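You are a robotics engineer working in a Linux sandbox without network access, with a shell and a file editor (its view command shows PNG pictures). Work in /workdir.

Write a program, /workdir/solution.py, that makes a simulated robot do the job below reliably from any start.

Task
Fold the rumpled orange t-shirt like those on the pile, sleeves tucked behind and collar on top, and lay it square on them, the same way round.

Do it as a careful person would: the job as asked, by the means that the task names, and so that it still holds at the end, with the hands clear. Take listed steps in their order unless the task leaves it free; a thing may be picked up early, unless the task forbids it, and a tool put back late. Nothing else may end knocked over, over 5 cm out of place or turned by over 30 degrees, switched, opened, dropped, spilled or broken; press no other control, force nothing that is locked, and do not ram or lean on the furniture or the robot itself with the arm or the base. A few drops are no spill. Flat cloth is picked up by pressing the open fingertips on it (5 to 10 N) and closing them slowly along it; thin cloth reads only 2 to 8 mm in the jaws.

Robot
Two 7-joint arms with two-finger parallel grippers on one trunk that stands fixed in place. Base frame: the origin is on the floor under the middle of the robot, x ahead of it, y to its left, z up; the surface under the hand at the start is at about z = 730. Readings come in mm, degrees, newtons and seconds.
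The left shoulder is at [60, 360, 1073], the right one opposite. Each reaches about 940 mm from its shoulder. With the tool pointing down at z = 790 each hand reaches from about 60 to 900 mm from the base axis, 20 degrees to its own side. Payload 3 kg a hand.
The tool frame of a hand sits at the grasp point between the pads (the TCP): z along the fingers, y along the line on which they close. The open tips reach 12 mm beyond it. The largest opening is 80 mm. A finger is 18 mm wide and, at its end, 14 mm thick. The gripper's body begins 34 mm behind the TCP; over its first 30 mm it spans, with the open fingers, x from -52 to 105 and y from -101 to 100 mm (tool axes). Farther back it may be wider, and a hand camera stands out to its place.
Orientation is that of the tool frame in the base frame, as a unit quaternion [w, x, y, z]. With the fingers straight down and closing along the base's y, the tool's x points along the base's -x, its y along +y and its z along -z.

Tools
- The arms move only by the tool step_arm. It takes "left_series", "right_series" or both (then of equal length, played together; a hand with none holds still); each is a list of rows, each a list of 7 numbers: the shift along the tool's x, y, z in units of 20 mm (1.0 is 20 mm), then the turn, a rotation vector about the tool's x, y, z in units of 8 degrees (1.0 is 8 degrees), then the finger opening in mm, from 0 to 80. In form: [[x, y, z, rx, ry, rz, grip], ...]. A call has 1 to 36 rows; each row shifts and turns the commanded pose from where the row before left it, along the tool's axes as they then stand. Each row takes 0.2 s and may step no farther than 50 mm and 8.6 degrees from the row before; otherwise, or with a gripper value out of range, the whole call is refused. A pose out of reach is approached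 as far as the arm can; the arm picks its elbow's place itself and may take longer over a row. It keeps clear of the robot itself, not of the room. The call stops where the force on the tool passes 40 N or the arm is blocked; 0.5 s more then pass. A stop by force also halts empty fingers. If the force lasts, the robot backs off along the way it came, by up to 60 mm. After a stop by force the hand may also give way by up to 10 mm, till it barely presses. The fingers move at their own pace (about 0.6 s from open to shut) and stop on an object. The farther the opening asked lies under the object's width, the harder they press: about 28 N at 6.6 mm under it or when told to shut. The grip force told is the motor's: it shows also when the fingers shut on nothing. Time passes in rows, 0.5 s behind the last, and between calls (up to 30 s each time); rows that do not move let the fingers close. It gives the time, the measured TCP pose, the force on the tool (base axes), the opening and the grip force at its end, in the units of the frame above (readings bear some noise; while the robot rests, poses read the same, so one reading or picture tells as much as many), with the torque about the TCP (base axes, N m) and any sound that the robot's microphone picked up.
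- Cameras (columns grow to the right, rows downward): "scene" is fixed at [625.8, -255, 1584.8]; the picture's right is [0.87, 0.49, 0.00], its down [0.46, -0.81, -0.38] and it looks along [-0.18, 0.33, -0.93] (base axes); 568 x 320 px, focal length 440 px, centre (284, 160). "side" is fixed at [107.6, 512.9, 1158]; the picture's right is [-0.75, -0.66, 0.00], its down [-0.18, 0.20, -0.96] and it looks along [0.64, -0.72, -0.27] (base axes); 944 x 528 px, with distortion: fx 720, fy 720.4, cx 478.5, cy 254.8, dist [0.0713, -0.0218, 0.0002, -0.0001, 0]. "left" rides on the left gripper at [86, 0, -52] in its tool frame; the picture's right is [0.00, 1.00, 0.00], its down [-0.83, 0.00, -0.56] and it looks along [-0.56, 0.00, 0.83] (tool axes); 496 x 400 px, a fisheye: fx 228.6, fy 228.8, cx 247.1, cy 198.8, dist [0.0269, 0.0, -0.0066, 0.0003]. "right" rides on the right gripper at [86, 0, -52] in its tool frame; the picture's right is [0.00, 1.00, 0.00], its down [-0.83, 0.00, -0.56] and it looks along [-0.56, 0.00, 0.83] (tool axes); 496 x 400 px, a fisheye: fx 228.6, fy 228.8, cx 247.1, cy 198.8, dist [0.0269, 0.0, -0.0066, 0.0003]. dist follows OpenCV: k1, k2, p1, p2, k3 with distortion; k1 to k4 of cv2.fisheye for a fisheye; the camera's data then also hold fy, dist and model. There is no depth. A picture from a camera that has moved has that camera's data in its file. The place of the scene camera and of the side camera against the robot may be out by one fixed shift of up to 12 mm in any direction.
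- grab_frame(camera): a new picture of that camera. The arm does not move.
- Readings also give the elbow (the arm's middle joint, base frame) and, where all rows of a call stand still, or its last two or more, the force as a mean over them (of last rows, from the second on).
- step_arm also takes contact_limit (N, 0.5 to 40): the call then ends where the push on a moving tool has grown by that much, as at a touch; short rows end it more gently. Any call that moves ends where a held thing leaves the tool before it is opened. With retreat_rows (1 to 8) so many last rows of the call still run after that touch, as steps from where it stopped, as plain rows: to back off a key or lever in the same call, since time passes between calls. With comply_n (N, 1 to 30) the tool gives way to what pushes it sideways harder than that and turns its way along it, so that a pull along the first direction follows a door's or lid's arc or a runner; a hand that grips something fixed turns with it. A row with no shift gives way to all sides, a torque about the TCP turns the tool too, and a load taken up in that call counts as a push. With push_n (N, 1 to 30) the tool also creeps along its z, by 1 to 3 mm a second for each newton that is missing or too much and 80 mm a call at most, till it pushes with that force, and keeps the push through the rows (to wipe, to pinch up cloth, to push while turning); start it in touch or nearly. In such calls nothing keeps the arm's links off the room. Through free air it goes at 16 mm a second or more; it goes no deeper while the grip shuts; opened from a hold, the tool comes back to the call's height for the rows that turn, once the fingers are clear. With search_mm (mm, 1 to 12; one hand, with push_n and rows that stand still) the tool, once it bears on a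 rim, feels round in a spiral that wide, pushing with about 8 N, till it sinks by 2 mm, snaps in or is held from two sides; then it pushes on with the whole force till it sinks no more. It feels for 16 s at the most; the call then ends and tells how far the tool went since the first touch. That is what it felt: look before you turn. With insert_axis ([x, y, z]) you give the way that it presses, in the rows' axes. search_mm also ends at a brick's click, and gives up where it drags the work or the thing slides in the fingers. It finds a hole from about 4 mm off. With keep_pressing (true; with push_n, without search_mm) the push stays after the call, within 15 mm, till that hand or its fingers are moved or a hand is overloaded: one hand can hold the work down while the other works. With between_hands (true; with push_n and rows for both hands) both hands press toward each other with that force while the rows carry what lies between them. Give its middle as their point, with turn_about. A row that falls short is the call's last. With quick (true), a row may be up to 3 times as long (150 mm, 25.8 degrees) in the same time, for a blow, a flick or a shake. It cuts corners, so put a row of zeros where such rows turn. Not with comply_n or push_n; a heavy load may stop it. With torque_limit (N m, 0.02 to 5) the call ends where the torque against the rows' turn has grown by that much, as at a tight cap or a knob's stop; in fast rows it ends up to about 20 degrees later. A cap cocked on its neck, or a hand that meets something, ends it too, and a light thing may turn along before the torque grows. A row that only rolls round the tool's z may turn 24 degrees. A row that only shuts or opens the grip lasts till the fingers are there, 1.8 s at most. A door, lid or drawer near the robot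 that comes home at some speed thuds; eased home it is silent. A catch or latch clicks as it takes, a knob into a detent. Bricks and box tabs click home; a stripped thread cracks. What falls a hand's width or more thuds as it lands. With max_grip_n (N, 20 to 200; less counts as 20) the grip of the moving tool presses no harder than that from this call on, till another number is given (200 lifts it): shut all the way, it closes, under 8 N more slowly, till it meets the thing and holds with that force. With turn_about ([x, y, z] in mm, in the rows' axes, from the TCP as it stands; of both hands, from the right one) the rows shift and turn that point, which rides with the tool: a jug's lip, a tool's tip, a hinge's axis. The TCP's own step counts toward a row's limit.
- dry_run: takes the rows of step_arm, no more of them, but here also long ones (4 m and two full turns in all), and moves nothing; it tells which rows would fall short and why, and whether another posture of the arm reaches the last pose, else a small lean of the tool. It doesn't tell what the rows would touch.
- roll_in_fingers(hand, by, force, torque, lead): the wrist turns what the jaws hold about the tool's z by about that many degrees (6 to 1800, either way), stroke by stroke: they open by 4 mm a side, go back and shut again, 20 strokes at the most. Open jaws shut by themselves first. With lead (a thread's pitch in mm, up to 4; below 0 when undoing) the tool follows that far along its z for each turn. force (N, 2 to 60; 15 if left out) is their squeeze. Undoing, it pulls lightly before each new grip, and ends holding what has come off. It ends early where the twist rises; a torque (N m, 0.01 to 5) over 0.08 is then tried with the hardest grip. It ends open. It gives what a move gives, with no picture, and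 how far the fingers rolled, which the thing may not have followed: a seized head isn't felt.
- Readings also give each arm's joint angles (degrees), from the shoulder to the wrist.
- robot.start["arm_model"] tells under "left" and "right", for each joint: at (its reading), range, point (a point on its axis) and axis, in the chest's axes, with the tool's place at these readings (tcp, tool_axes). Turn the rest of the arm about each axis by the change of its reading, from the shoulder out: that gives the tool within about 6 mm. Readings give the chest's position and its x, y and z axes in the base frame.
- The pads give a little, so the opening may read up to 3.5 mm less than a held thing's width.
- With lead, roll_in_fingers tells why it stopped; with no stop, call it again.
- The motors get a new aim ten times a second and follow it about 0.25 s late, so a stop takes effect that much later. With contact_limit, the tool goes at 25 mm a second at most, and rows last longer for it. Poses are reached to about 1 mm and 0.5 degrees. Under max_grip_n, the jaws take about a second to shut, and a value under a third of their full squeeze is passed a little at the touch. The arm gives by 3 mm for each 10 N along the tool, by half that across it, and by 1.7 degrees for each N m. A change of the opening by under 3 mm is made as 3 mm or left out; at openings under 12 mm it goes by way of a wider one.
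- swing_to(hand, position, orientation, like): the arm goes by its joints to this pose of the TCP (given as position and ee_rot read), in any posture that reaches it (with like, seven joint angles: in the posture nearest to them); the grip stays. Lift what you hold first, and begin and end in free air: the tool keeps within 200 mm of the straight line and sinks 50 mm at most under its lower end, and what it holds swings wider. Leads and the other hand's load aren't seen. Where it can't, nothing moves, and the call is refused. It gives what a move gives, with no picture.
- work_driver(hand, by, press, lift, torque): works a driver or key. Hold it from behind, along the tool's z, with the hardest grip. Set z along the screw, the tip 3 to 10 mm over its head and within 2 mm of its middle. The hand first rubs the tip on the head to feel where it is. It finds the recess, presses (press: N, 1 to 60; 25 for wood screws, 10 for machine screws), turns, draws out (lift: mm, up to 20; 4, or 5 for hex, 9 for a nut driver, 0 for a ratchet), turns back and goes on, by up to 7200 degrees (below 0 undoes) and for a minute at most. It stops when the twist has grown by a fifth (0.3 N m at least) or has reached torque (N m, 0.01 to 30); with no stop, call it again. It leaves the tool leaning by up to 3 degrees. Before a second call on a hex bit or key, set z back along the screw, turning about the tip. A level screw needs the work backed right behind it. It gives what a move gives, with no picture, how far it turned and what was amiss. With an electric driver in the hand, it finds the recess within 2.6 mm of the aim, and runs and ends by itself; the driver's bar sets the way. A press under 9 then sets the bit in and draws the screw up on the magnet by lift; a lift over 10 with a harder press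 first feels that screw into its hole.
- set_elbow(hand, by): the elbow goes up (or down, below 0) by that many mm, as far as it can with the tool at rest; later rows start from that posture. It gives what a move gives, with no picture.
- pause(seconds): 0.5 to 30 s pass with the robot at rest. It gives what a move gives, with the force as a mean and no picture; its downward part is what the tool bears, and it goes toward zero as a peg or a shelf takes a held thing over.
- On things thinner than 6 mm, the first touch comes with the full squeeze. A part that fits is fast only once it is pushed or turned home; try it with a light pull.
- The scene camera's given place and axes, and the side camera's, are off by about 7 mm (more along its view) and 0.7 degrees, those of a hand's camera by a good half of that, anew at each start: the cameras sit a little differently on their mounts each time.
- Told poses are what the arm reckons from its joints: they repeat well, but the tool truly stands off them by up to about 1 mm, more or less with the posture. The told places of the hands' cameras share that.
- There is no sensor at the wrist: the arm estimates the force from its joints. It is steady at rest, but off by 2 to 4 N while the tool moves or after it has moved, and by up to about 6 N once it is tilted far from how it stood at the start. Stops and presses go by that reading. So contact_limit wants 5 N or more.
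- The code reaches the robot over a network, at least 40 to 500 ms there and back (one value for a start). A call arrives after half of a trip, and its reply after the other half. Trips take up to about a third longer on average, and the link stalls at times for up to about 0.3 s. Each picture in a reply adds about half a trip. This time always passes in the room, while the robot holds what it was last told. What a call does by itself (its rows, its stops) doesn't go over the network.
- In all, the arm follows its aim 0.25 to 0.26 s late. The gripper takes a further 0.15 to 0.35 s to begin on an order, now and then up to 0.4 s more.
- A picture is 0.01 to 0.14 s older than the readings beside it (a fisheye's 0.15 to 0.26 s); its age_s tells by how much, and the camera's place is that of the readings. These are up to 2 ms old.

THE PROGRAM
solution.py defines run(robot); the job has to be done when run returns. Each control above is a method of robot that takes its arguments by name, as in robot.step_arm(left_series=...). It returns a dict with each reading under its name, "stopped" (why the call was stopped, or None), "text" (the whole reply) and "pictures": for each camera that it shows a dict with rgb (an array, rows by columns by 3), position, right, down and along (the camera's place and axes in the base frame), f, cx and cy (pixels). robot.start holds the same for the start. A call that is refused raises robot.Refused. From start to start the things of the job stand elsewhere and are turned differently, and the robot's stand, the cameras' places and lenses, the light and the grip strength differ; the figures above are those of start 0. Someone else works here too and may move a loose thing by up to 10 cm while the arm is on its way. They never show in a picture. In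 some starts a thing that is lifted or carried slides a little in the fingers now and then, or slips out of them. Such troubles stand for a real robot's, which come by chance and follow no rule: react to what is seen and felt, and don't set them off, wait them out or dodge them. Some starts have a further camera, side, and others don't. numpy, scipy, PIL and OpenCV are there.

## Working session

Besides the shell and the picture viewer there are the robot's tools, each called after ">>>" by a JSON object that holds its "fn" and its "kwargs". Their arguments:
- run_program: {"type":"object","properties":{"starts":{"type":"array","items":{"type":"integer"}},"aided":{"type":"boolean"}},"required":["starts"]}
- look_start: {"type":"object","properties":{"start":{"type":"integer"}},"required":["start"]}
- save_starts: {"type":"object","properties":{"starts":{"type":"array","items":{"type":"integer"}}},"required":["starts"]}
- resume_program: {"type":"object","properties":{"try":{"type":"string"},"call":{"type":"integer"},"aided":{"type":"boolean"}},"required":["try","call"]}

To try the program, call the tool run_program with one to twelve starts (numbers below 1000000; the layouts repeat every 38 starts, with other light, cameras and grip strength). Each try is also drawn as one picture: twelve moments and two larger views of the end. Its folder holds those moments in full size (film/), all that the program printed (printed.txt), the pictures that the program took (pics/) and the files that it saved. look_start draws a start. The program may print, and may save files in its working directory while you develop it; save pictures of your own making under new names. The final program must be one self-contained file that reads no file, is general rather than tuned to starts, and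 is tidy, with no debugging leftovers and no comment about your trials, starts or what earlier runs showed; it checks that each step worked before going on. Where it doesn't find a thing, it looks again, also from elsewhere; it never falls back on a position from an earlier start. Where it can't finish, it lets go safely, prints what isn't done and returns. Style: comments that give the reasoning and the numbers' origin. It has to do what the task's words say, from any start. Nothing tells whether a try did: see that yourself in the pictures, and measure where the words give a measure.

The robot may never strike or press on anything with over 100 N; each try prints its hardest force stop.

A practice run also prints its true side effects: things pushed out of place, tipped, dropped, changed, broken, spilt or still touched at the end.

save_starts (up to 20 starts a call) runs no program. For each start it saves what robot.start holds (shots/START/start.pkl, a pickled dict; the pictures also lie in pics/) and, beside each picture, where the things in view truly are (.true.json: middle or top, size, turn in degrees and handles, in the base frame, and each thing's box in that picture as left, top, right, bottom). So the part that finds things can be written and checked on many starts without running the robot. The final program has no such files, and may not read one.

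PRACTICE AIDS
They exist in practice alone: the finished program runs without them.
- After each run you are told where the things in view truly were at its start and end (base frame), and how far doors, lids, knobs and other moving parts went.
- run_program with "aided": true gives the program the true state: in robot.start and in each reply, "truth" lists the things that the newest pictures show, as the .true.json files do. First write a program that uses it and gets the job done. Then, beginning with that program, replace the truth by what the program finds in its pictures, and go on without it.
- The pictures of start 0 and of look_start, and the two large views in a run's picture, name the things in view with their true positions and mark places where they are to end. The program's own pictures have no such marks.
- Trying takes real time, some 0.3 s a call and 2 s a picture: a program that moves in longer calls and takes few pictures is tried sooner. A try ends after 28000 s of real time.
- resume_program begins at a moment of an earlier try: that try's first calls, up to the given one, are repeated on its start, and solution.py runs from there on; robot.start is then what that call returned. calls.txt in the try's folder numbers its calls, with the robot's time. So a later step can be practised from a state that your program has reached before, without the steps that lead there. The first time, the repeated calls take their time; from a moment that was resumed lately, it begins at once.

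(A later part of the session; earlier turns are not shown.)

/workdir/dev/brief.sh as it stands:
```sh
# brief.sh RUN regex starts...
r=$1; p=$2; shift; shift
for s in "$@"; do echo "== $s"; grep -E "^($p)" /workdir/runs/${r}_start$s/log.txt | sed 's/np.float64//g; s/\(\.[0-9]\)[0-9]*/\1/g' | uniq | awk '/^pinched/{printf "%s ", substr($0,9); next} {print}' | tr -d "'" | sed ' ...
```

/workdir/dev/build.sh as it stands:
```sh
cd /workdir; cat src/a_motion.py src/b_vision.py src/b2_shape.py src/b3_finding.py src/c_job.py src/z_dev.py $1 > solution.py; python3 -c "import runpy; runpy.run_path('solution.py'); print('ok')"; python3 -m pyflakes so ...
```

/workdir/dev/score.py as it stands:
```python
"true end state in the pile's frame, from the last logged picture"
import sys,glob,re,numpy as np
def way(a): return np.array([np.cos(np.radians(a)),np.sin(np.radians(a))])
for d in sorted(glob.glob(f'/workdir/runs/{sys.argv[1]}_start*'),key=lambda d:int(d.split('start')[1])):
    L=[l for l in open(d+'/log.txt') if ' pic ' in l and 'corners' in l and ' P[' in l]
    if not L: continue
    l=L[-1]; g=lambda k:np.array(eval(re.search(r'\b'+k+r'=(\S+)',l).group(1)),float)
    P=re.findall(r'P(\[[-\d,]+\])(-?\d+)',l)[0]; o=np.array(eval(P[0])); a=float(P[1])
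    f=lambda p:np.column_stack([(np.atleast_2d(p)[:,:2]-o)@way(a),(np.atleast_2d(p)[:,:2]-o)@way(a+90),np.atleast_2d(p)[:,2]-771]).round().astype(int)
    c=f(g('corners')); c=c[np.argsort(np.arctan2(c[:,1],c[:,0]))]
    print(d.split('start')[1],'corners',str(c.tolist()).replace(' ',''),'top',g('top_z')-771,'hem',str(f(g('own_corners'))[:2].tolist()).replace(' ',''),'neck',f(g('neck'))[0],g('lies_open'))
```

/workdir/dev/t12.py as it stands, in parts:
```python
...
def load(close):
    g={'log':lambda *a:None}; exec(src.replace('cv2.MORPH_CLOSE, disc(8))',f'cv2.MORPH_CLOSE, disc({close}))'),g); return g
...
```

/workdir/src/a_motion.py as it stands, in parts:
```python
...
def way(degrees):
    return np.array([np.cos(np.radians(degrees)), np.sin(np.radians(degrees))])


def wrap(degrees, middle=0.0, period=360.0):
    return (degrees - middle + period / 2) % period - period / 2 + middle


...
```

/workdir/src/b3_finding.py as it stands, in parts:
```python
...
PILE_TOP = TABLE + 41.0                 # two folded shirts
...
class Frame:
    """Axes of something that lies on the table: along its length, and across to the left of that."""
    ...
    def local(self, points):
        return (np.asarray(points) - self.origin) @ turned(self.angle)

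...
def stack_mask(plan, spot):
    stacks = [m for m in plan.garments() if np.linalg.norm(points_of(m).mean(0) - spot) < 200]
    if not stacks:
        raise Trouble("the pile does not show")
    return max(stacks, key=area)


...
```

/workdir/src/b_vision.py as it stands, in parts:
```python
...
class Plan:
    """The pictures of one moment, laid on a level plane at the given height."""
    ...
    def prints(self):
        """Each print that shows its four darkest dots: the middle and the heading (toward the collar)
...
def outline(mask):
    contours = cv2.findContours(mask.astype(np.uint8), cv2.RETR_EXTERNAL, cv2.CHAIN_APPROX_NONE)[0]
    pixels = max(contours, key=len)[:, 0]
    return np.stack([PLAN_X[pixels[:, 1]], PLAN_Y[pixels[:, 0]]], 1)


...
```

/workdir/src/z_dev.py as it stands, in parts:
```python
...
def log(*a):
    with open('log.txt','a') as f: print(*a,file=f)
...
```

View /workdir/view/a.jpg

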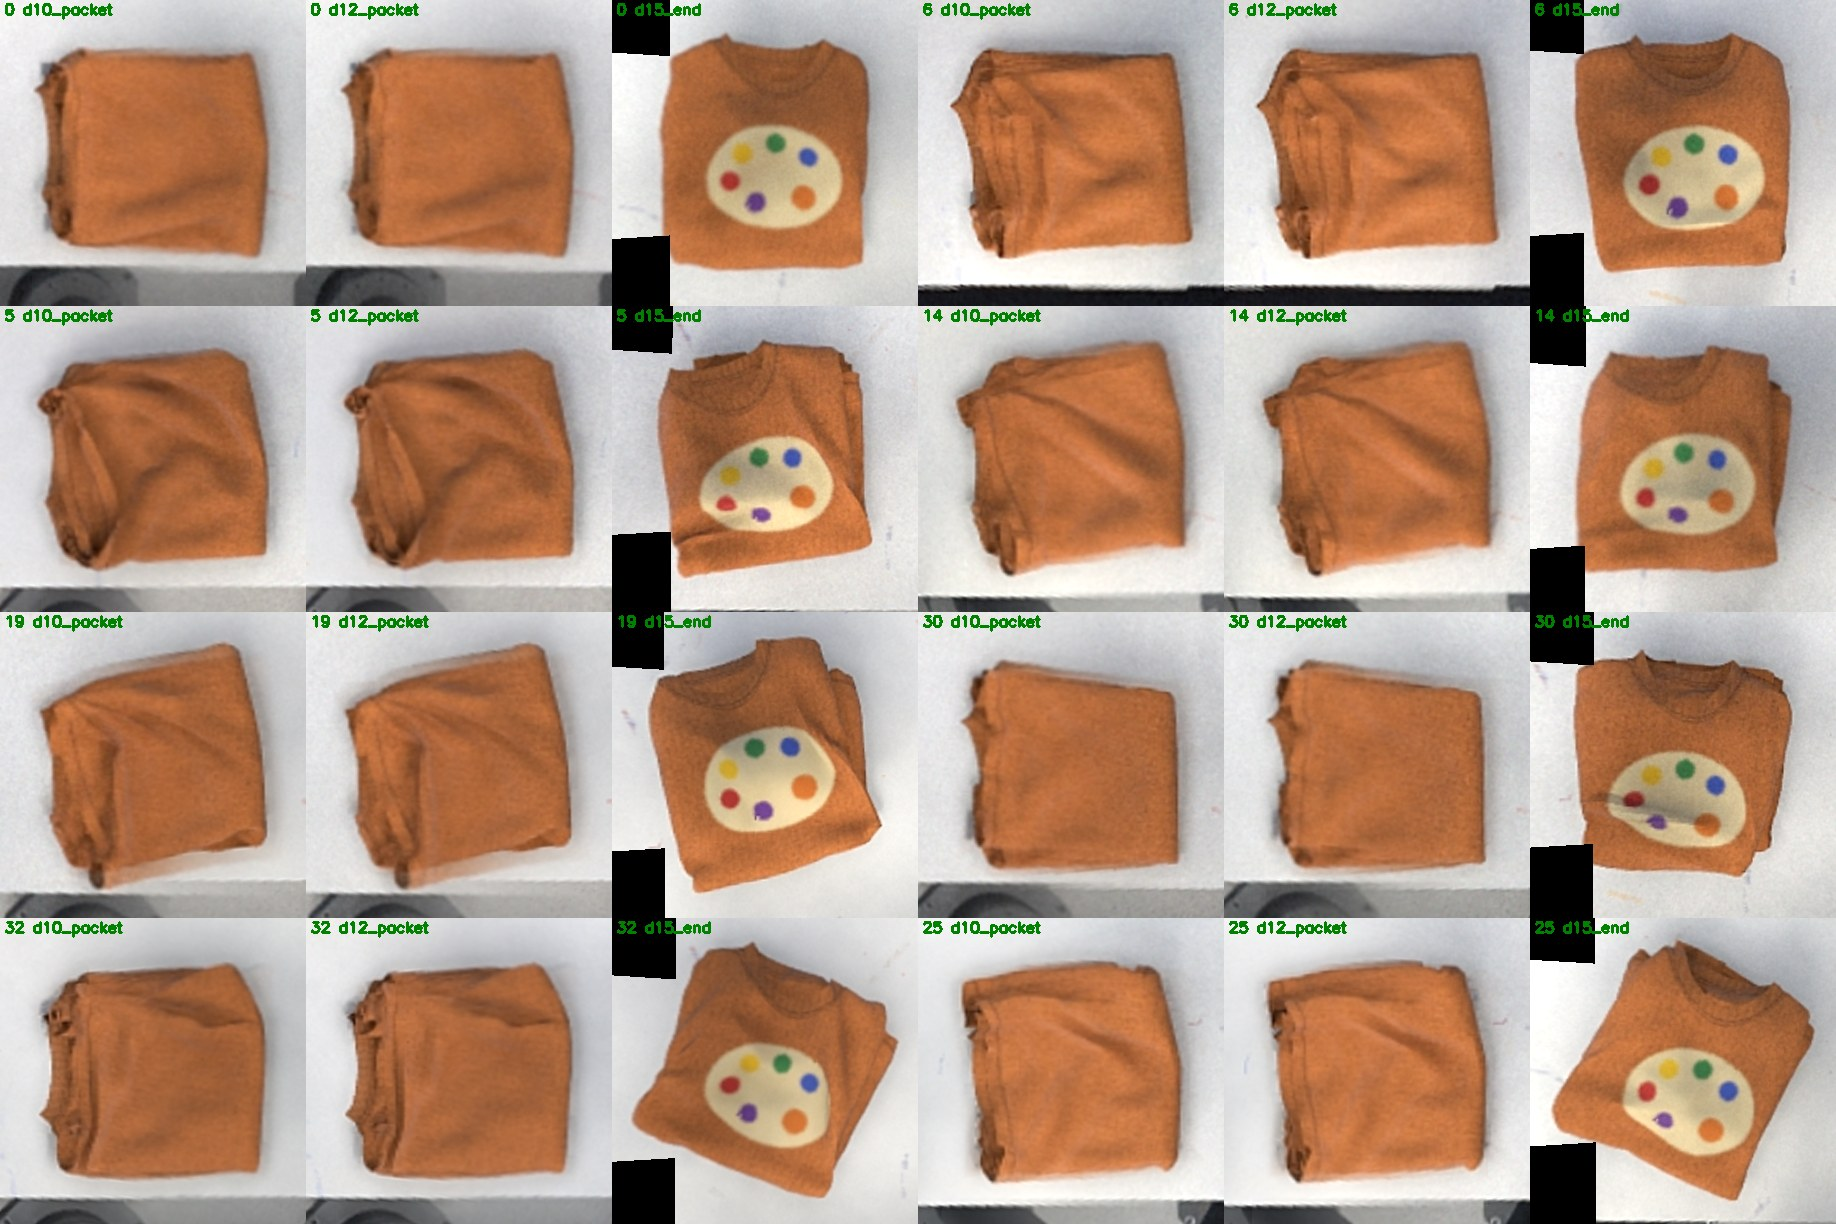

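```bash
cd /workdir; python3 dev/sheet.py 026 all 'd\d\d_(end)' 6 170 0.9; python3 dev/score.py 026 | cut -c1-230; ls runs/026_start0 | head -40; diff dev/c_job_026.py src/c_job.py | head -150
```

```text
0 corners [[-133,-84,22],[89,-121,-5],[124,53,3],[-129,108,15]] top 40.0 hem [[39,98,2],[54,-73,2]] neck [107   1   2] 0.3
5 corners [[-117,-111,24],[94,-106,21],[81,116,-18],[-129,119,-4]] top 37.0 hem [[52,113,-10],[82,-77,11]] neck [104  11   2] 0.31
6 corners [[-133,-115,18],[97,-112,-6],[90,110,13],[-132,97,22]] top 36.0 hem [[62,81,12],[59,-112,-4]] neck [117   9   2] 0.33
11 corners [[-111,-108,26],[93,-116,-1],[112,89,19],[-104,110,23]] top 45.0 hem [[95,90,6],[68,-74,14]] neck [120   0   0] 0.3
12 corners [[-45,-121,20],[126,12,7],[-5,169,-22],[-188,41,-11]] top 36.0 hem [[-40,139,-29],[76,32,2]] neck [ 66 110  -5] 0.31
14 corners [[-110,-107,18],[107,-112,5],[110,108,7],[-127,102,16]] top 37.0 hem [[56,82,5],[71,-81,11]] neck [124   7  -3] 0.31
19 corners [[86,716,34],[56,791,10],[24,590,-39],[-69,697,141]] top 262.0 hem [[-12,712,237],[-29,728,-31]] neck [-49 695 198] 0.1
22 corners [[-586,346,-39],[-382,220,-16],[-685,204,-20],[-523,52,-16]] top 10.0 hem [[-589,319,-25],[-657,220,-19]] neck [-611  277  -37] 0.28
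25 corners [[-116,-111,20],[101,-92,1],[69,125,11],[-138,114,-4]] top 35.0 hem [[38,96,13],[90,-51,2]] neck [104  17   2] 0.31
30 corners [[-149,-90,-2],[53,-116,5],[70,131,-32],[-127,127,-21]] top 36.0 hem [[71,111,-25],[55,-51,17]] neck [88 -3  2] 0.31
32 corners [[-104,-111,7],[105,-104,5],[98,116,9],[-118,110,8]] top 39.0 hem [[77,78,11],[83,-71,4]] neck [119  15  -1] 0.31
33 corners [[-125,-98,13],[86,-108,7],[99,99,13],[-122,113,11]] top 39.0 hem [[67,77,2],[82,-67,5]] neck [109  12   2] 0.29
calls.txt
d01_heap.pkl
d01_heap.png
d02_tail.pkl
d02_tail.png
d03_diag.pkl
d03_diag.png
d04_lie.pkl
d04_lie.png
d05_lie.pkl
d05_lie.png
d06_lie.pkl
d06_lie.png
d07_strip.pkl
d07_strip.png
d09_hem.pkl
d09_hem.png
d10_packet.pkl
d10_packet.png
d12_packet.pkl
d12_packet.png
d15_end.pkl
d15_end.png
d17_end.pkl
d17_end.png
film
film.png
log.txt
pics
printed.txt
s08_strip_side.jpg
s11_packet_side.jpg
s13_packet_side.jpg
s14_carry_scene.jpg
s14_carry_side.jpg
s16_end_side.jpg
s18_end_side.jpg
solution.py
186,190c186,190
<         lift = {"left": [dict(xy=(tip + points_of(shirt).mean(0)) / 2, z=T + 250, pitch=0), dict(x=x, y=y, z=T + 600, yaw=0)]}
<         for yaw, enough in ((0, 390), (-170, 385), (-40, 372)):
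<             arms.move(lift, ease=2, wait=2)
<             arms.move({"left": [dict(y=y + 20, z=T + 560, yaw=yaw), dict(y=y + 190, z=T + 495), dict(y=y + 480, z=T + 290)],
<                        "right": [{}, {}, dict(x=x, y=y + 60, z=T + 330, yaw=90, pitch=-15)]}, ease=2)
---
>         arms.move({"left": [dict(xy=(tip + points_of(shirt).mean(0)) / 2, z=T + 250, pitch=0), dict(x=x, y=y, z=T + 600, yaw=0)]},
>                   ease=2, wait=2)
>         arms.move({"left": [dict(y=y + 20, z=T + 560), dict(y=y + 190, z=T + 495), dict(y=y + 480, z=T + 290)],
>                    "right": [{}, {}, dict(x=x, y=y + 60, z=T + 330, yaw=90, pitch=-15)]}, ease=2)
>         try:
192,203c192,198
<             rim = outline(shirt)
<             rim = rim[rim[:, 1] < y + 330]
<             if not len(rim):
<                 raise Trouble("the shirt's lowest corner does not show")
<             distances = np.linalg.norm(rim - arms.at("left")[:2], axis=1)
<             tail, reach = rim[np.argmax(distances)], distances.max()
<             log('tail', tail, round(reach))
<             dbg('tail', plan, [tail], masks=[shirt])
<             if reach > enough:
<                 return tail, shirt, min(reach, 408)
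<             lift = {"right": [dict(x=450, y=-450, z=T + 420)], "left": [dict(y=y + 350, z=T + 450), dict(y=y, z=T + 600)]}
<         return tail, shirt, 0.0
---
>         except Trouble:
>             return tip, shirt, 0.0
>         rim = outline(shirt)
>         distances = np.linalg.norm(rim - arms.at("left")[:2], axis=1) * (rim[:, 1] < y + 330)
>         log('tail', rim[np.argmax(distances)], round(distances.max()))
>         dbg('tail', plan, [rim[np.argmax(distances)]], masks=[shirt])
>         return rim[np.argmax(distances)], shirt, min(distances.max(), 408)
230,232c225,232
<         for _ in range(5):
<             tip, shirt, span = self.draw_out(tip, shirt)
<             if not span:
---
>         for _ in range(8):
>             tail, shirt, span = self.draw_out(tip, shirt)
>             if span > 230:
>                 lie = self.lay_diagonal(tail, shirt, span)
>                 if span > 378 and lie.score > 400 and abs(wrap(lie.angle + 135)) < 25:
>                     self.pinch({"left": stance("left", lie.place(52, 120), wrap(lie.angle, -90, 180))})
>                     return self.hang_and_lay(span, 52, corner=True)
>             else:
234,242c234,238
<                 self.release(["left"], 50)
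<                 continue
<             lie = self.lay_diagonal(tip, shirt, span)
<             if lie.score > 400 and abs(wrap(lie.angle + 135)) < 25:
<                 self.pinch({"left": stance("left", lie.place(52, 120), wrap(lie.angle, -90, 180))})
<                 return self.hang_and_lay(span, 52, corner=True)
<             self.release(["right"], 50)
<             _, shirt = self.look(self.yc, 6)
<             tip = min(outline(shirt), key=lambda point: point[1])
---
>             self.release([h for h in HANDS if arms.aim[h][6] == 0], 50)
>             _, shirt = self.look(self.yc, 6, 'again')
>             tips = [p for p in Lie(shirt).sleeve_tips() if p[0] < self.near + 330 and radius("left", p) < 800]
>             log('again', tips)
>             tip = min(tips or outline(shirt), key=lambda point: point[1])
291c287,290
<         spots = {"left": shirt.sleeve - 20 * shirt.out + 3 * shirt.along, "right": shirt.corner - 18 * (shirt.along + shirt.out)}
---
>         kind = ('W', 'Z1', 'Z2', 'X', 'H', 'Y')[(V(6) + 3 * _S['attempt']) % 6]
>         log('variant far', kind)
>         inside, up, sleeve_used, spin = dict(W=(10, 0, 62, 0), Z1=(20, 0, 55, -90), Z2=(14, 8, 45, -130), X=(20, 0, 80, 0), H=(16, 0, 60, 0), Y=(16, 0, 52, 75))[kind]
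>         spots = {"left": shirt.sleeve - inside * shirt.out + (3 - up) * shirt.along, "right": shirt.corner - 18 * (shirt.along + shirt.out)}
294c293
<         for h, lift, width, used in (("left", 80, WIDTH + 6, 80), ("right", 40, WIDTH - 11, 36)):
---
>         for h, lift, width, used, turn in (("left", 80, WIDTH + 6, sleeve_used, spin), ("right", 40, WIDTH - 11, 36, 0)):
297,298c296,297
<             steps[h] = [dict(xy=edge.place(along, across + k * (end - across)), z=T + z, pitch=0)
<                         for k, z in ((0.12, 15 + 0.6 * lift), (0.5, 15 + lift), (0.88, 22 + 0.5 * lift), (1, 25))]
---
>             steps[h] = [dict(xy=edge.place(along, across + k * (end - across)), z=T + z, pitch=0, yaw=yaws[h] + j * turn)
>                         for k, z, j in ((0.12, 15 + 0.6 * lift, 0), (0.5, 15 + lift, 0.3), (0.88, 22 + 0.5 * lift, 0.9), (1, 25, 1))]
299a299,304
>             if h == "left":
>                 level, landing = along, end
>                 if kind == 'H':
>                     steps[h][1].update(pitch=30, z=T + 100)
>                     steps[h][2].update(pitch=40, z=T + 85)
>                     steps[h][3].update(pitch=40, z=T + 72, xy=edge.place(along, end + 8))
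307c312,321
<             arms.move({h: [dict(z=T + 75)] for h in HANDS}, pace=20)
---
>             if kind in ('Z1', 'Z2', 'Y', 'H'):
>                 arms.move({"left": [dict(xy=edge.place(level, landing - 40), z=T + (72 if kind == 'H' else 30))]}, pace=15)
>             arms.move({h: [dict(z=T + 85)] for h in HANDS}, pace=20)
>             if kind == 'X':
>                 arms.move({"left": [dict(xy=edge.place(level, WIDTH - 55), yaw=yaws["left"] - 90, grip=70), dict(z=T + 36)]}, pace=20)
>                 self.release(["left"], 0)
>                 if arms.script is None: log('regrasp', arms.opening('left'))
>                 arms.move({"left": [dict(xy=edge.place(level, WIDTH - 85), z=T + 46), dict(xy=edge.place(level, WIDTH - 105), z=T + 32)]}, pace=12)
>                 self.release(["left"], 30)
>                 arms.move({"left": [dict(xy=edge.place(level, WIDTH - 135)), dict(z=T + 85)]}, pace=15)
342,345c356,357
<         log('variant slack', (2.5, 0)[V(2, 2)])
< 
<         def at(s, z, roll=0, face=0, slack=(2.5, 0)[V(2, 2)]):
<             return abreast(strip.place(s, 0), T + z, angle, roll, half - slack, face * skew)
---
>         def at(s, z, roll=0, face=0):
>             return abreast(strip.place(s, 0), T + z, angle, roll, half, face * skew)
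348c360
<             self.pinch_abreast(at(start, 17, -5, 1, 0), opening, T + 4)
---
>             self.pinch_abreast(at(start, 17, -5, 1), opening, T + 4)
371c383,384
<         opening, half, taut = 48, 87, (1, 4)[V(2)]
---
>         opening, half, taut = (48, 40)[V(2, 6)], 87, 1
>         brush = (V(2) + V(2, 6) + _S['attempt']) % 2
375,376c388,389
<         log('variant carry', opening, 'free', round(free), 'skew', round(skew), 'taut', taut)
<         end = 93 - free
---
>         log('variant carry', opening, 'free', round(free), 'skew', round(skew), 'brush', brush)
>         end = 97 - free
391c404,409
<             self.follow([on_pile(end - 10, 48, 0), on_pile(end - 60, 40, 0)], pace=15)
---
>             if brush:
>                 self.follow([on_pile(end - 6, 50, 0)], pace=15)
>                 if arms.script is None: log('before brush'); arms.picture('right')
>                 self.follow([on_pile(end - 60, 45, 0)], pace=15)
>             else:
>                 self.follow([on_pile(end - 6, 60, 0)], pace=15)
403c421
<         self.stacked = True or not faults
---
>         self.stacked = _S['attempt'] > 0
404a423
>             log('ATTEMPT END')
414c433
<         places = np.column_stack([touch + np.outer([30, -distance], outward), [TABLE + TIP + 2.5 + tilt / 15] * 2])
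---
>         places = np.column_stack([touch + np.outer([30, -distance], outward), [TABLE + TIP + (12 if side % 90 else 2.5 + tilt / 15)] * 2])
536c555
<     for _ in range(ATTEMPTS()):
---
>     for _S['attempt'] in range(ATTEMPTS()):
```

View /workdir/view/a.jpg

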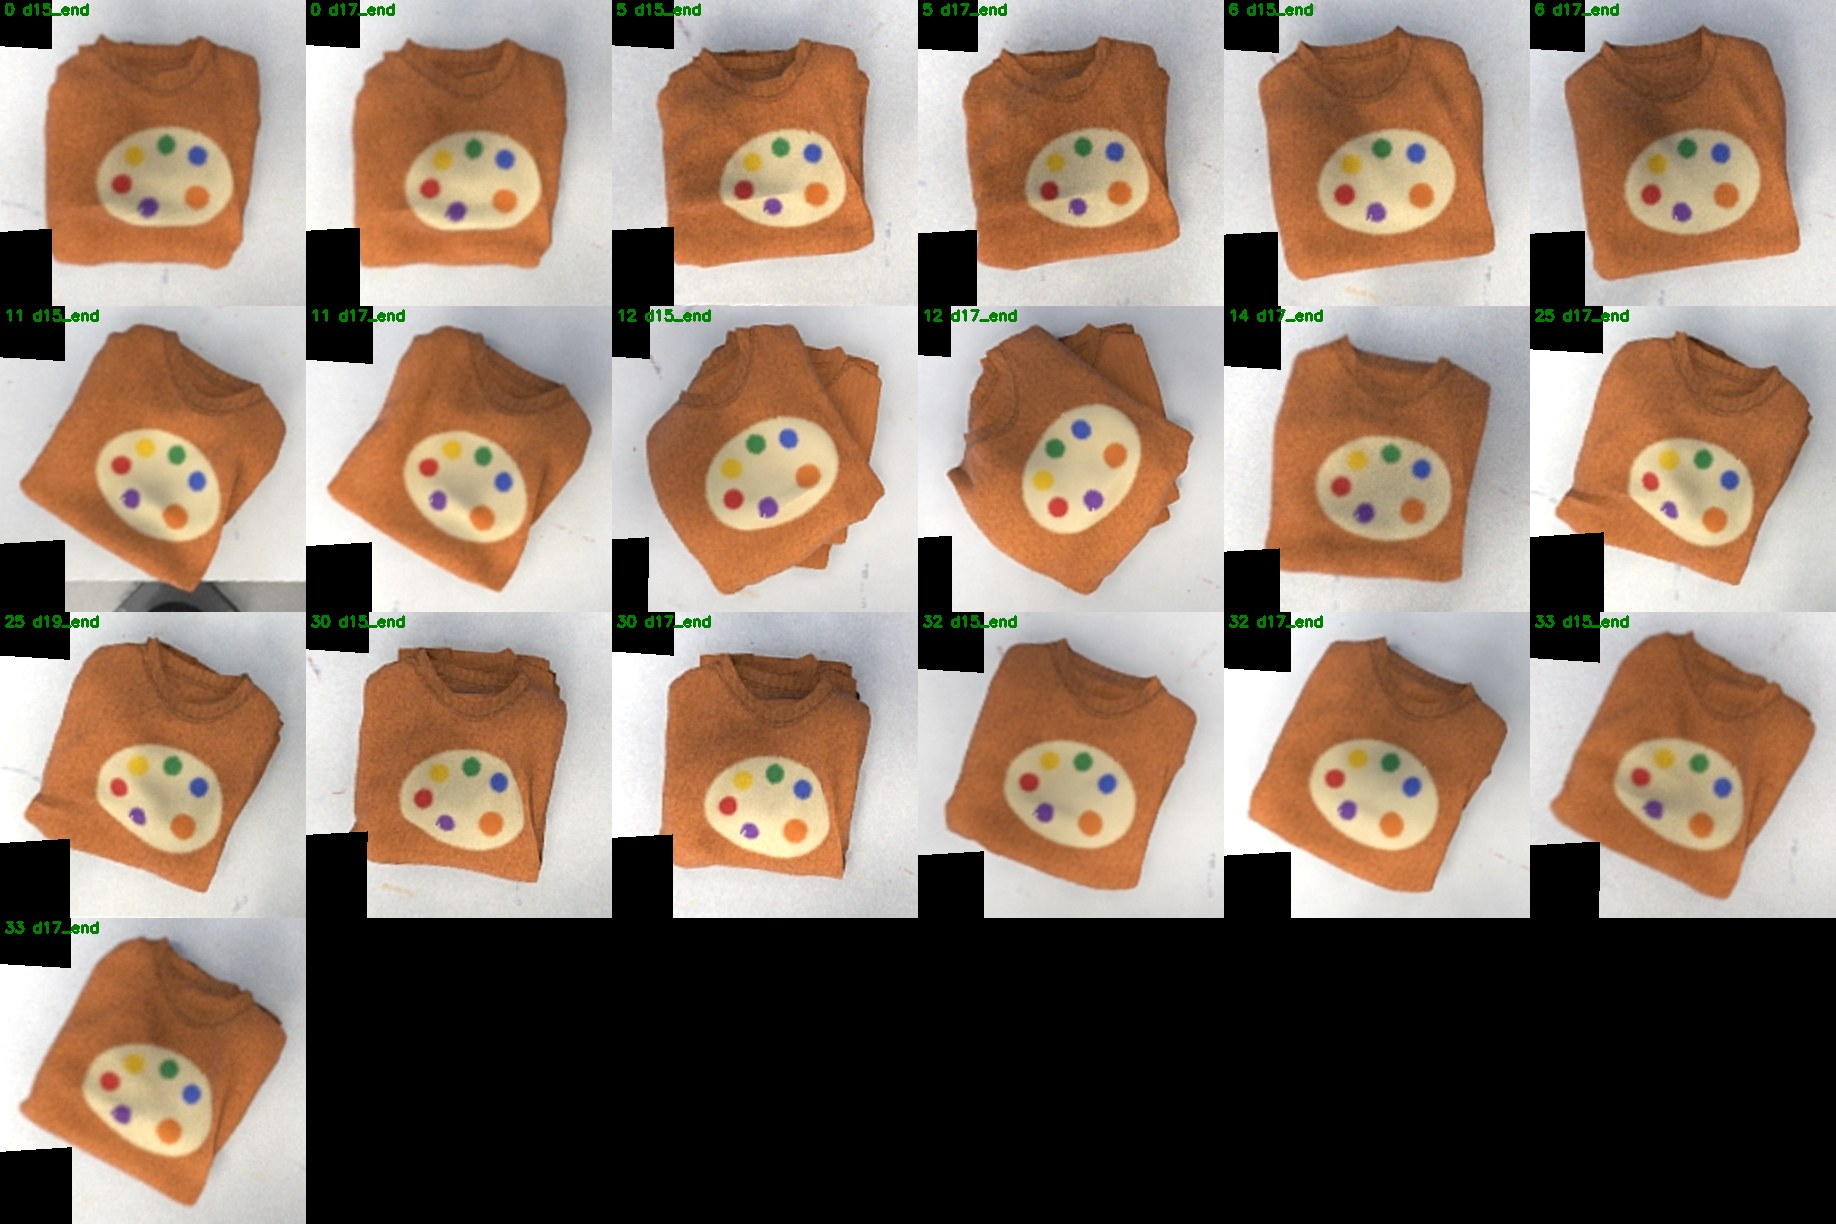

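```bash
cd /workdir; for s in 0 33 14; do for r in 026 027; do echo == $r $s; grep -E '^(tail|diagonal|lie|folded|pinched)' runs/${r}_start$s/log.txt | cut -c1-170 | head -12; done; done; head -1 runs/027_start0/log.txt
```

```text
== 026 0
pinched {'left': 4.0}
tail [550. -74.] 405
pinched {'right': 4.0}
diagonal 653 -137
pinched {'left': 6.9}
lie 456 -82 up False length 496 wedge 100 hem 324 True fold [-99, -101, -106, -109, -116, -127, -158, -186] bow 20 span [ 79.  90. 134.] False
pinched {'left': 8.2, 'right': 3.3}
lie 530 -89 up True length 495 wedge 103 hem 272 True fold [-102, -99, -100, -105, -107, -108, -109, -109] bow 3 span [103.  99.  90.] False
pinched {'left': 4.3, 'right': 2.6}
pinched {'right': 5.3}
lie 543 -91 up False length 499 wedge 96 hem 249 True fold [-98, -94, -95, -96, -101, -104, -107, -106] bow 5 span [109.  94.  77.] True
pinched {'left': 3.3, 'right': 2.3}
== 027 0
pinched {'left': 4.0}
tail [546. -78.] 408
pinched {'right': 5.0}
diagonal 596 -135
pinched {'left': 5.3}
lie 524 -81 up False length 498 wedge 100 hem 324 True fold [-102, -106, -110, -115, -123, -137, -166, -196] bow 21 span [ 74.  93. 134.] False
pinched {'left': 3.6, 'right': 5.3}
lie 619 -89 up True length 498 wedge 100 hem 278 True fold [-114, -111, -109, -112, -115, -118, -119, -120] bow 4 span [107. 108.  92.] False
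pinched {'left': 3.3, 'right': 5.6}
lie 561 -88 up False length 503 wedge 100 hem 276 True fold [-106, -105, -108, -112, -115, -116, -118, -121] bow 2 span [106. 105.  93.] True
pinched {'left': 3.0, 'right': 4.6}
folded [477. 121.] 89.8 length 485 widths [197, 203, 205, 211, 209, 207, 209] widest 107
== 026 33
pinched {'left': 4.2}
tail [570. -52.] 409
pinched {'right': 3.6}
diagonal 679 -139
pinched {'left': 3.1}
lie 573 -84 up False length 493 wedge 101 hem 324 True fold [-101, -106, -110, -119, -126, -135, -160, -181] bow 13 span [ 86.  97. 136.] False
pinched {'left': 4.0, 'right': 4.7}
lie 689 -91 up True length 479 wedge 102 hem 286 True fold [-113, -110, -107, -108, -109, -112, -112, -111] bow 3 span [117. 107. 103.] False
pinched {'left': 3.8, 'right': 3.5}
lie 659 -91 up False length 493 wedge 99 hem 276 True fold [-108, -102, -103, -105, -108, -110, -110, -111] bow 5 span [115. 104.  95.] True
pinched {'left': 3.4, 'right': 4.2}
folded [538. 144.] 88.4 length 475 widths [205, 205, 209, 217, 216, 215, 221] widest 113 print []
== 027 33
pinched {'left': 3.8}
tail [594. -46.] 402
pinched {'right': 3.8}
diagonal 615 -136
pinched {'left': 5.8}
lie 553 -86 up False length 494 wedge 100 hem 302 True fold [-99, -102, -104, -108, -113, -119, -146, -158] bow 12 span [ 83.  95. 125.] False
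pinched {'left': 3.4, 'right': 3.5}
lie 678 -92 up True length 484 wedge 102 hem 274 True fold [-109, -107, -105, -105, -107, -107, -105, -103] bow 2 span [112. 106.  95.] False
pinched {'left': 3.2, 'right': 6.0}
lie 640 -91 up False length 491 wedge 98 hem 280 True fold [-108, -103, -105, -108, -110, -111, -112, -116] bow 4 span [113. 106. 101.] True
pinched {'left': 3.0, 'right': 3.8}
folded [528. 142.] 88.6 length 471 widths [203, 199, 199, 199, 195, 205, 221] widest 121
== 026 14
pinched {'left': 4.1}
tail [408. -56.] 387
tail [342.  24.] 325
tail [434. -62.] 393
pinched {'right': 3.8}
diagonal 681 -141
pinched {'left': 5.2}
lie 593 -85 up False length 489 wedge 101 hem 286 True fold [-101, -103, -107, -111, -115, -119, -123, -125] bow 1 span [101. 102. 113.] True
pinched {'left': 3.8, 'right': 4.3}
lie 652 -88 up True length 485 wedge 95 hem 274 True fold [-102, -99, -99, -100, -101, -101, -100, -99] bow 2 span [99. 96. 95.] False
pinched {'left': 3.4, 'right': 5.9}
lie 614 -86 up False length 494 wedge 99 hem 282 True fold [-93, -97, -100, -102, -101, -103, -104, -108] bow 2 span [101.  93.  98.] True
== 027 14
pinched {'left': 4.0}
tail [394. -44.] 379
pinched {'right': 3.8}
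diagonal 590 -136
pinched {'left': 4.3}
lie 547 -83 up False length 493 wedge 99 hem 310 True fold [-94, -94, -94, -92, -93, -109, -135, -150] bow 19 span [ 74.  81. 126.] False
pinched {'left': 4.3, 'right': 3.4}
lie 649 -91 up True length 478 wedge 106 hem 270 True fold [-104, -103, -100, -99, -96, -94, -93, -96] bow 3 span [110.  98.  82.] False
pinched {'left': 4.1, 'right': 3.4}
lie 633 -90 up False length 494 wedge 97 hem 262 True fold [-97, -97, -97, -97, -95, -91, -89, -89] bow 2 span [113.  93.  78.] True
pinched {'left': 3.8, 'right': 3.4}
folded [394. 124.] 91.9 length 473 widths [199, 213, 214, 219, 215, 217, 216] widest 111
start 0 /workdir/runs/027_start0
```

```bash
cd /workdir; cat dev/hangs.py | head -30; python3 dev/hangs.py carry_side,carry_scene,end_side 26_5,26_33,26_30,26_0,27_32,27_0; ls -la view/a.jpg
```

```text
import glob,cv2,numpy as np,sys
ims=[]
for a in sys.argv[2].split(','):
    r,n=a.split('_'); d=f'/workdir/runs/0{r}_start{n}'
    for pat in sys.argv[1].split(','):
        fs=sorted(glob.glob(f'{d}/s*{pat}.jpg')); o=np.zeros((330,330,3),np.uint8)
        if fs:
            im=cv2.imread(fs[0]); b,g,rr=[im[...,k].astype(float)+3 for k in range(3)]
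            m=cv2.morphologyEx(((rr/g>1.45)&(g/b>1.2)&(rr>50)).astype(np.uint8),cv2.MORPH_OPEN,np.ones((5,5)))
            ys,xs=np.nonzero(m)
            if len(xs):
                x0,x1,y0,y1=*np.percentile(xs,[1,99]),*np.percentile(ys,[1,99]); W=max(x1-x0,y1-y0)*1.15; k=330/W
                o=cv2.warpAffine(im,np.array([[k,0,165-k*(x0+x1)/2],[0,k,165-k*(y0+y1)/2]]),(330,330),flags=cv2.INTER_CUBIC)
                o=np.clip(255*(o/255.)**0.7,0,255).astype(np.uint8)
        cv2.putText(o,a,(4,14),0,0.5,(0,160,0),2); ims.append(o)
while len(ims)%6: ims.append(ims[0]*0)
cv2.imwrite('/workdir/view/a.jpg',np.vstack([np.hstack(ims[i:i+6]) for i in range(0,len(ims),6)]),[1,90])
-rw-r--r-- 1 agent agent 320506 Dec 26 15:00 view/a.jpg
```

View /workdir/view/a.jpg

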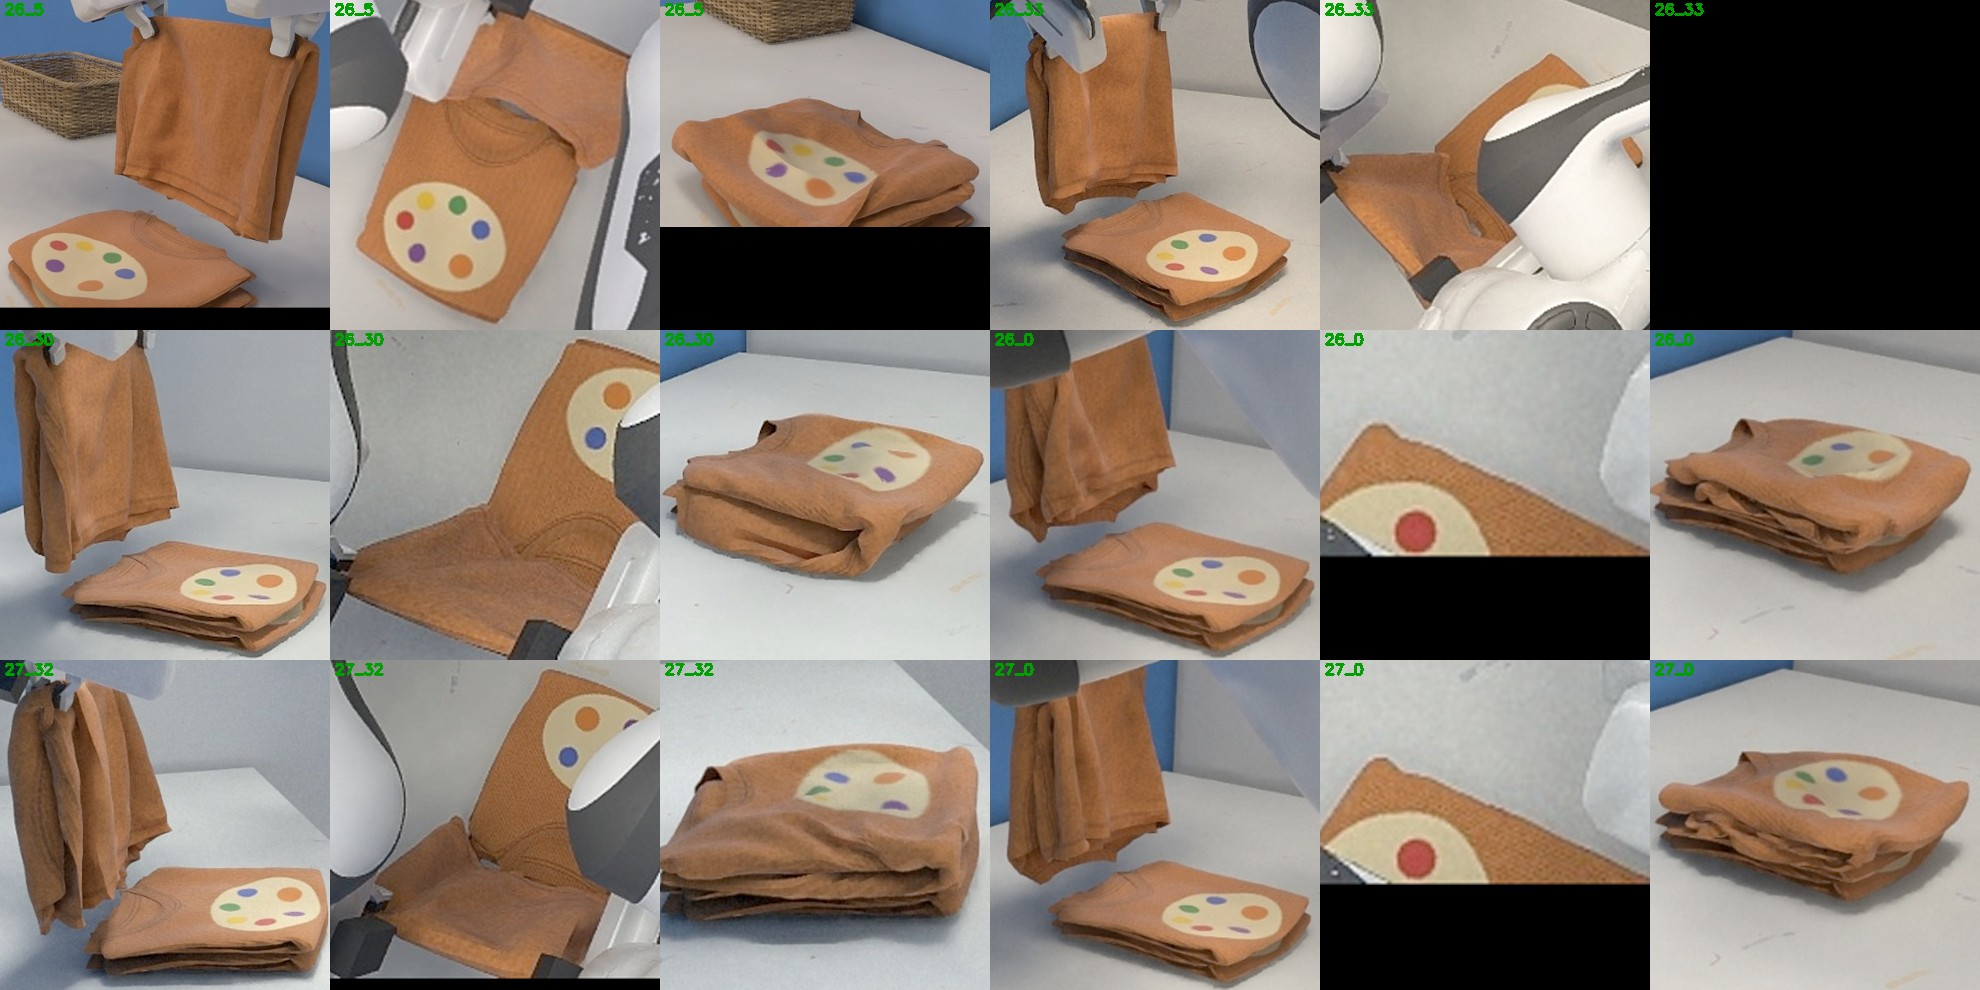

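```bash
cd /workdir; python3 dev/sheet.py 027 11 'd\d\d_(heap|tail|diag|again|packet)' 7 330 0.42; sh dev/brief.sh 027 'tail|diagonal|again|TROUBLE|pinched|force' 11 | cut -c1-200 | sed -n 12,60p
```

```text
{R3.2} diagonal 440 133
again [array([784.        , 357.9])]
{L3.4} tail [688.  22.] 377
{R7.1} diagonal 574 -137
again []
{L3.9} tail [630.  42.] 361
{R2.9} diagonal 463 141
again [array([754.7, 387.2])]
{L4.1} tail [714.  18.] 385
{R5.3} diagonal 541 -135
{L4.1} {L3.6, R5.4} {L3.1, R3.1} {R3.7} {L3.6, R3.2} {L4.9, R4.4} {L7.8, R6.1} 
```

View /workdir/view/a.jpg

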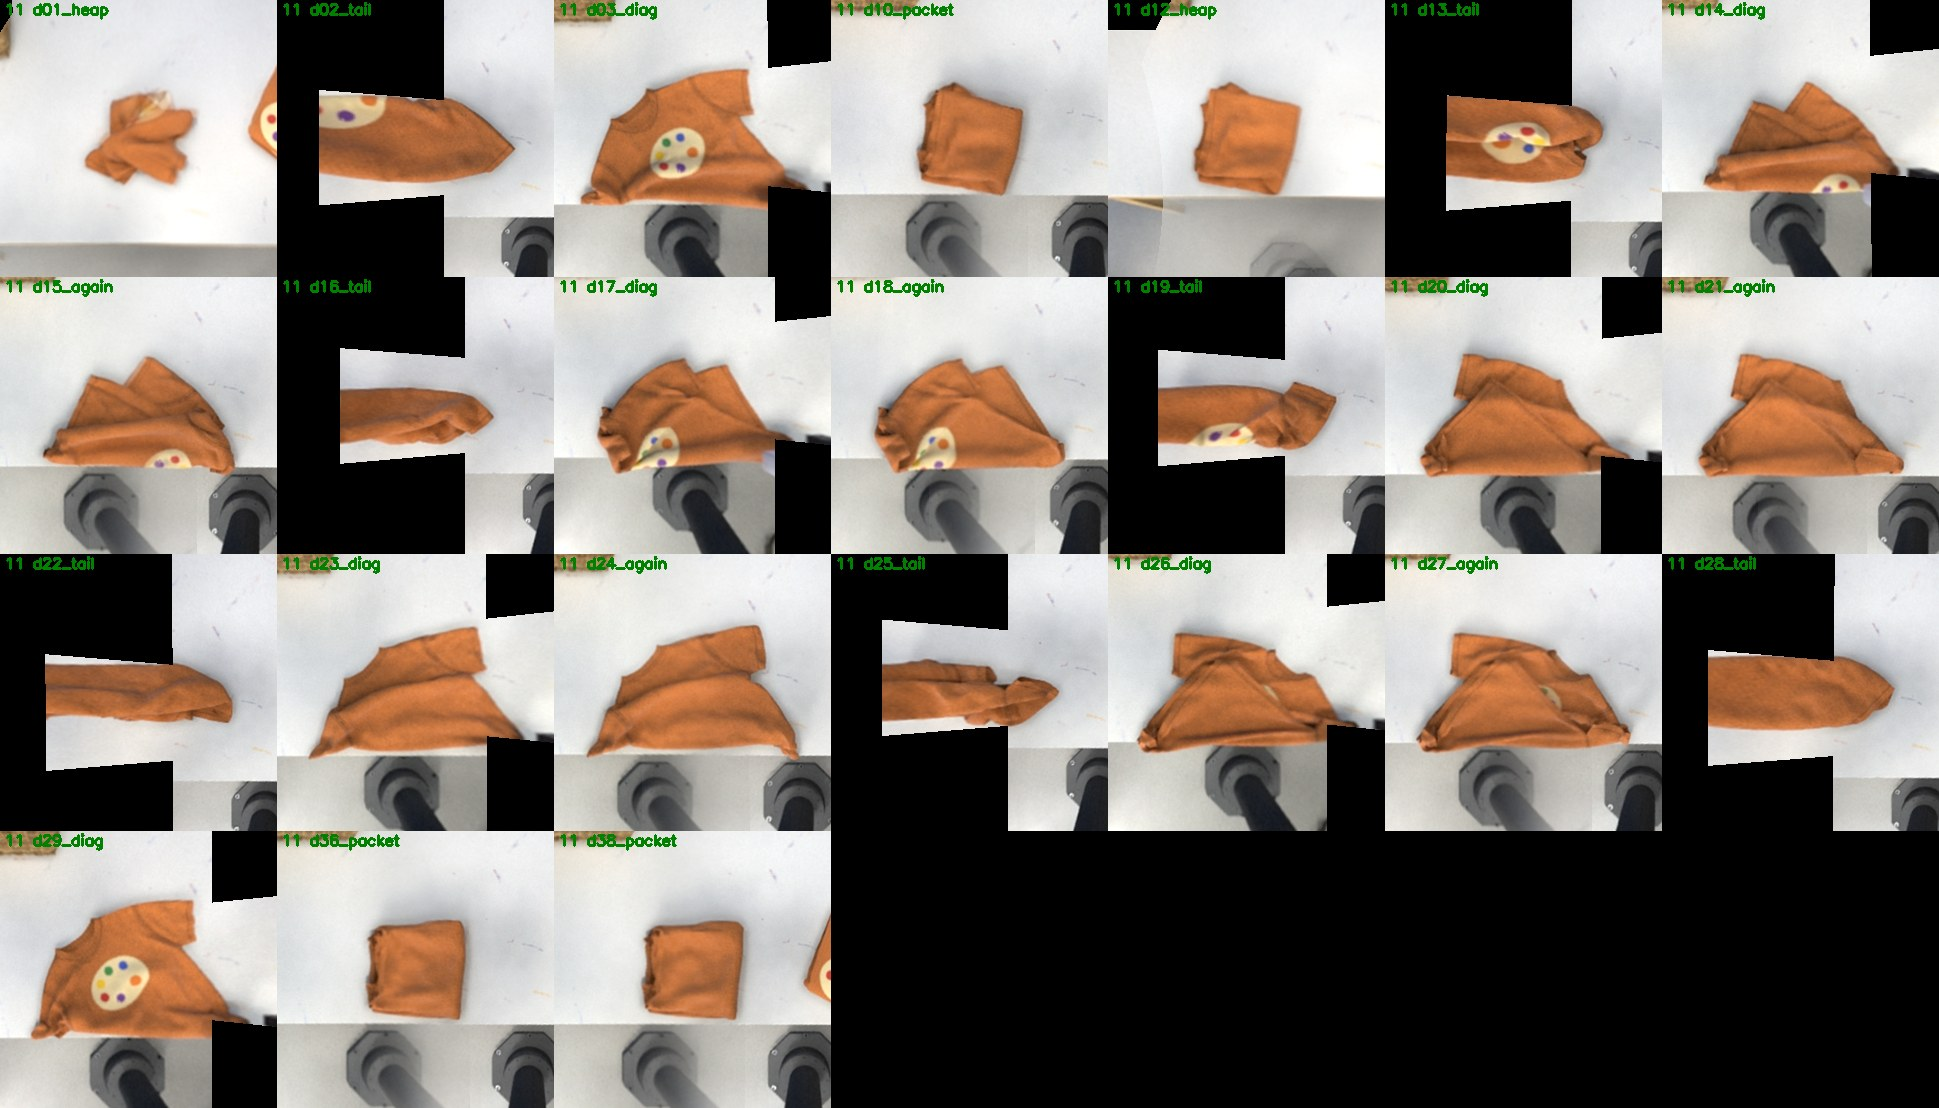

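```bash
cd /workdir; cat dev/zoom.py | head -30; cat > dev/endcal.py <<'E'
"features of the end pictures against the truth"
import sys,glob,re,pickle,numpy as np,cv2,os
sys.path.insert(0,'/workdir/dev')
from zoom import *
def cases(runs):
    for r in runs:
        for d in sorted(glob.glob(f'/workdir/runs/{r}_start*'),key=lambda d:int(d.split('start')[1])):
            fs=sorted(glob.glob(d+'/d*_end.pkl')); k=0; last=P=None
            for l in open(d+'/log.txt'):
                if ' pic ' in l:
                    if ' P[' in l: P=re.findall(r'P(\[[-\d,]+\])(-?\d+)',l)[0]
                    if 'corners' in l: last=l
                if l.startswith('stack') and k<len(fs):
                    g=lambda key:np.array(eval(re.search(r'\b'+key+r'=(\S+)',last).group(1)),float)
                    pile=Frame(eval(P[0]),float(P[1]))
                    yield f"{r[1:]}_{d.split('start')[1]}",k,pickle.load(open(fs[k],'rb'))[0],pile,pile.local(g('corners')[:,:2]),pile.local(g('neck')[:2]),g('top_z')-771
                    k+=1
if __name__=='__main__':
  for name,k,cam,pile,c,neck,top in cases(sys.argv[1].split(',')):
    if k: continue
    try: along,across=pile.local(outline(stack_mask(Plan([cam],PILE_TOP+12),pile.origin))).T
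    except Trouble: print(name,'none'); continue
    pr=[(pile.local(m),wrap(a-pile.angle),f) for m,a,f in Plan([cam],PILE_TOP+26).prints()][:1]
    s=''
    for m,a,f in pr: s=f'print {m.round()} {a:5.1f} misfit {f:4.1f} neck? {(m+112*way(a)).round()}'
    print(f'{name:7s} true al {c[:,0].min():4.0f} {c[:,0].max():4.0f} ac {c[:,1].min():4.0f} {c[:,1].max():4.0f} neck {neck.round()} top {top:.0f} | seen al {along.min():4.0f} {along.max():4.0f} ac {across.min():4.0f} {across.max():4.0f}',s)
E
sh dev/build.sh; ls -d runs/02[3-7]_start* | cut -c6-8 | uniq -c; python3 dev/endcal.py 023,024,025,026,027
```

```text
"zoomed plan views from saved cameras: zoom.py NCOLS x0 x1 y0 y1 z scale pkls..."
import sys,glob,pickle,numpy as np,cv2
src=open('/workdir/src/a_motion.py').read()+open('/workdir/src/b_vision.py').read()
exec(src)
def ortho(cams,x0,x1,y0,y1,z,s,grid=True):
    X=np.arange(x1,x0,-1/s); Y=np.arange(y1,y0,-1/s)
    g=np.stack(np.broadcast_arrays(X[:,None],Y[None],z),-1).astype(np.float32)
    tot=0;w=0
    for c in cams:
        u,v,free=project(c,g)
        col=cv2.remap(balanced(c['rgb']),u.astype(np.float32),v.astype(np.float32),cv2.INTER_CUBIC)
        ray=g-c['position']; sh=free*(ray[...,2]**2/np.sum(ray**2,-1))**6
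        tot=tot+col*sh[...,None]; w=w+sh
    im=np.clip(tot/np.maximum(w,1e-9)[...,None]*230,0,255).astype(np.uint8)[:,:,::-1].copy()
    if grid:
        for x in np.arange(np.ceil(x0/50)*50,x1,50):
            r=int((x1-x)*s); cv2.line(im,(0,r),(12,r),(0,0,0),1); cv2.putText(im,str(int(x)),(14,r+4),0,0.35,(0,0,0),1)
            for y in np.arange(np.ceil(y0/50)*50,y1,50): cv2.circle(im,(int((y1-y)*s),r),1,(255,0,0),-1)
        for y in np.arange(np.ceil(y0/50)*50,y1,50):
            c=int((y1-y)*s); cv2.putText(im,str(int(y)),(c-12,im.shape[0]-4),0,0.35,(0,0,0),1)
    return im
if __name__=='__main__':
    n=int(sys.argv[1]); x0,x1,y0,y1,z,s=map(float,sys.argv[2:8])
    fs=[f for a in sys.argv[8:] for f in sorted(glob.glob(a))]
    ims=[]
    for f in fs:
        im=ortho(pickle.load(open(f,'rb')),x0,x1,y0,y1,z,s); cv2.putText(im,f[-30:],(40,14),0,0.45,(0,120,0),1); ims.append(im)
    while len(ims)%n: ims.append(ims[0]*0)
    cv2.imwrite('/workdir/view/a.jpg',np.vstack([np.hstack(ims[i:i+n]) for i in range(0,len(ims),n)]),[1,90])
ok
     12 023
     12 024
     12 025
     12 026
     12 027Traceback (most recent call last):
  File "/workdir/dev/endcal.py", line 19, in <module>
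    for name,k,cam,pile,c,neck,top in cases(sys.argv[1].split(',')):
                                      ~~~~~^^^^^^^^^^^^^^^^^^^^^^^^
  File "/workdir/dev/endcal.py", line 15, in cases
    pile=Frame(eval(P[0]),float(P[1]))
         ^^^^^
NameError: name 'Frame' is not defined
```

```bash
cd /workdir; sed -i "s|^from zoom import \*|from zoom import *\nlog=lambda *a:None\nexec(open('/workdir/src/b2_shape.py').read()+open('/workdir/src/b3_finding.py').read())|" dev/endcal.py; python3 dev/endcal.py 023,024,025,026,027
```

```text
23_0    true al -121   97 ac -117  100 neck [99. -2.] top 49 | seen al -143  102 ac -119  116 Traceback (most recent call last):
  File "/workdir/dev/endcal.py", line 25, in <module>
    pr=[(pile.local(m),wrap(a-pile.angle),f) for m,a,f in Plan([cam],PILE_TOP+26).prints()][:1]
                                                          ~~~~~~~~~~~~~~~~~~~~~~~~~~~~~~^^
  File "<string>", line 374, in prints
NameError: name 'turned' is not defined
```

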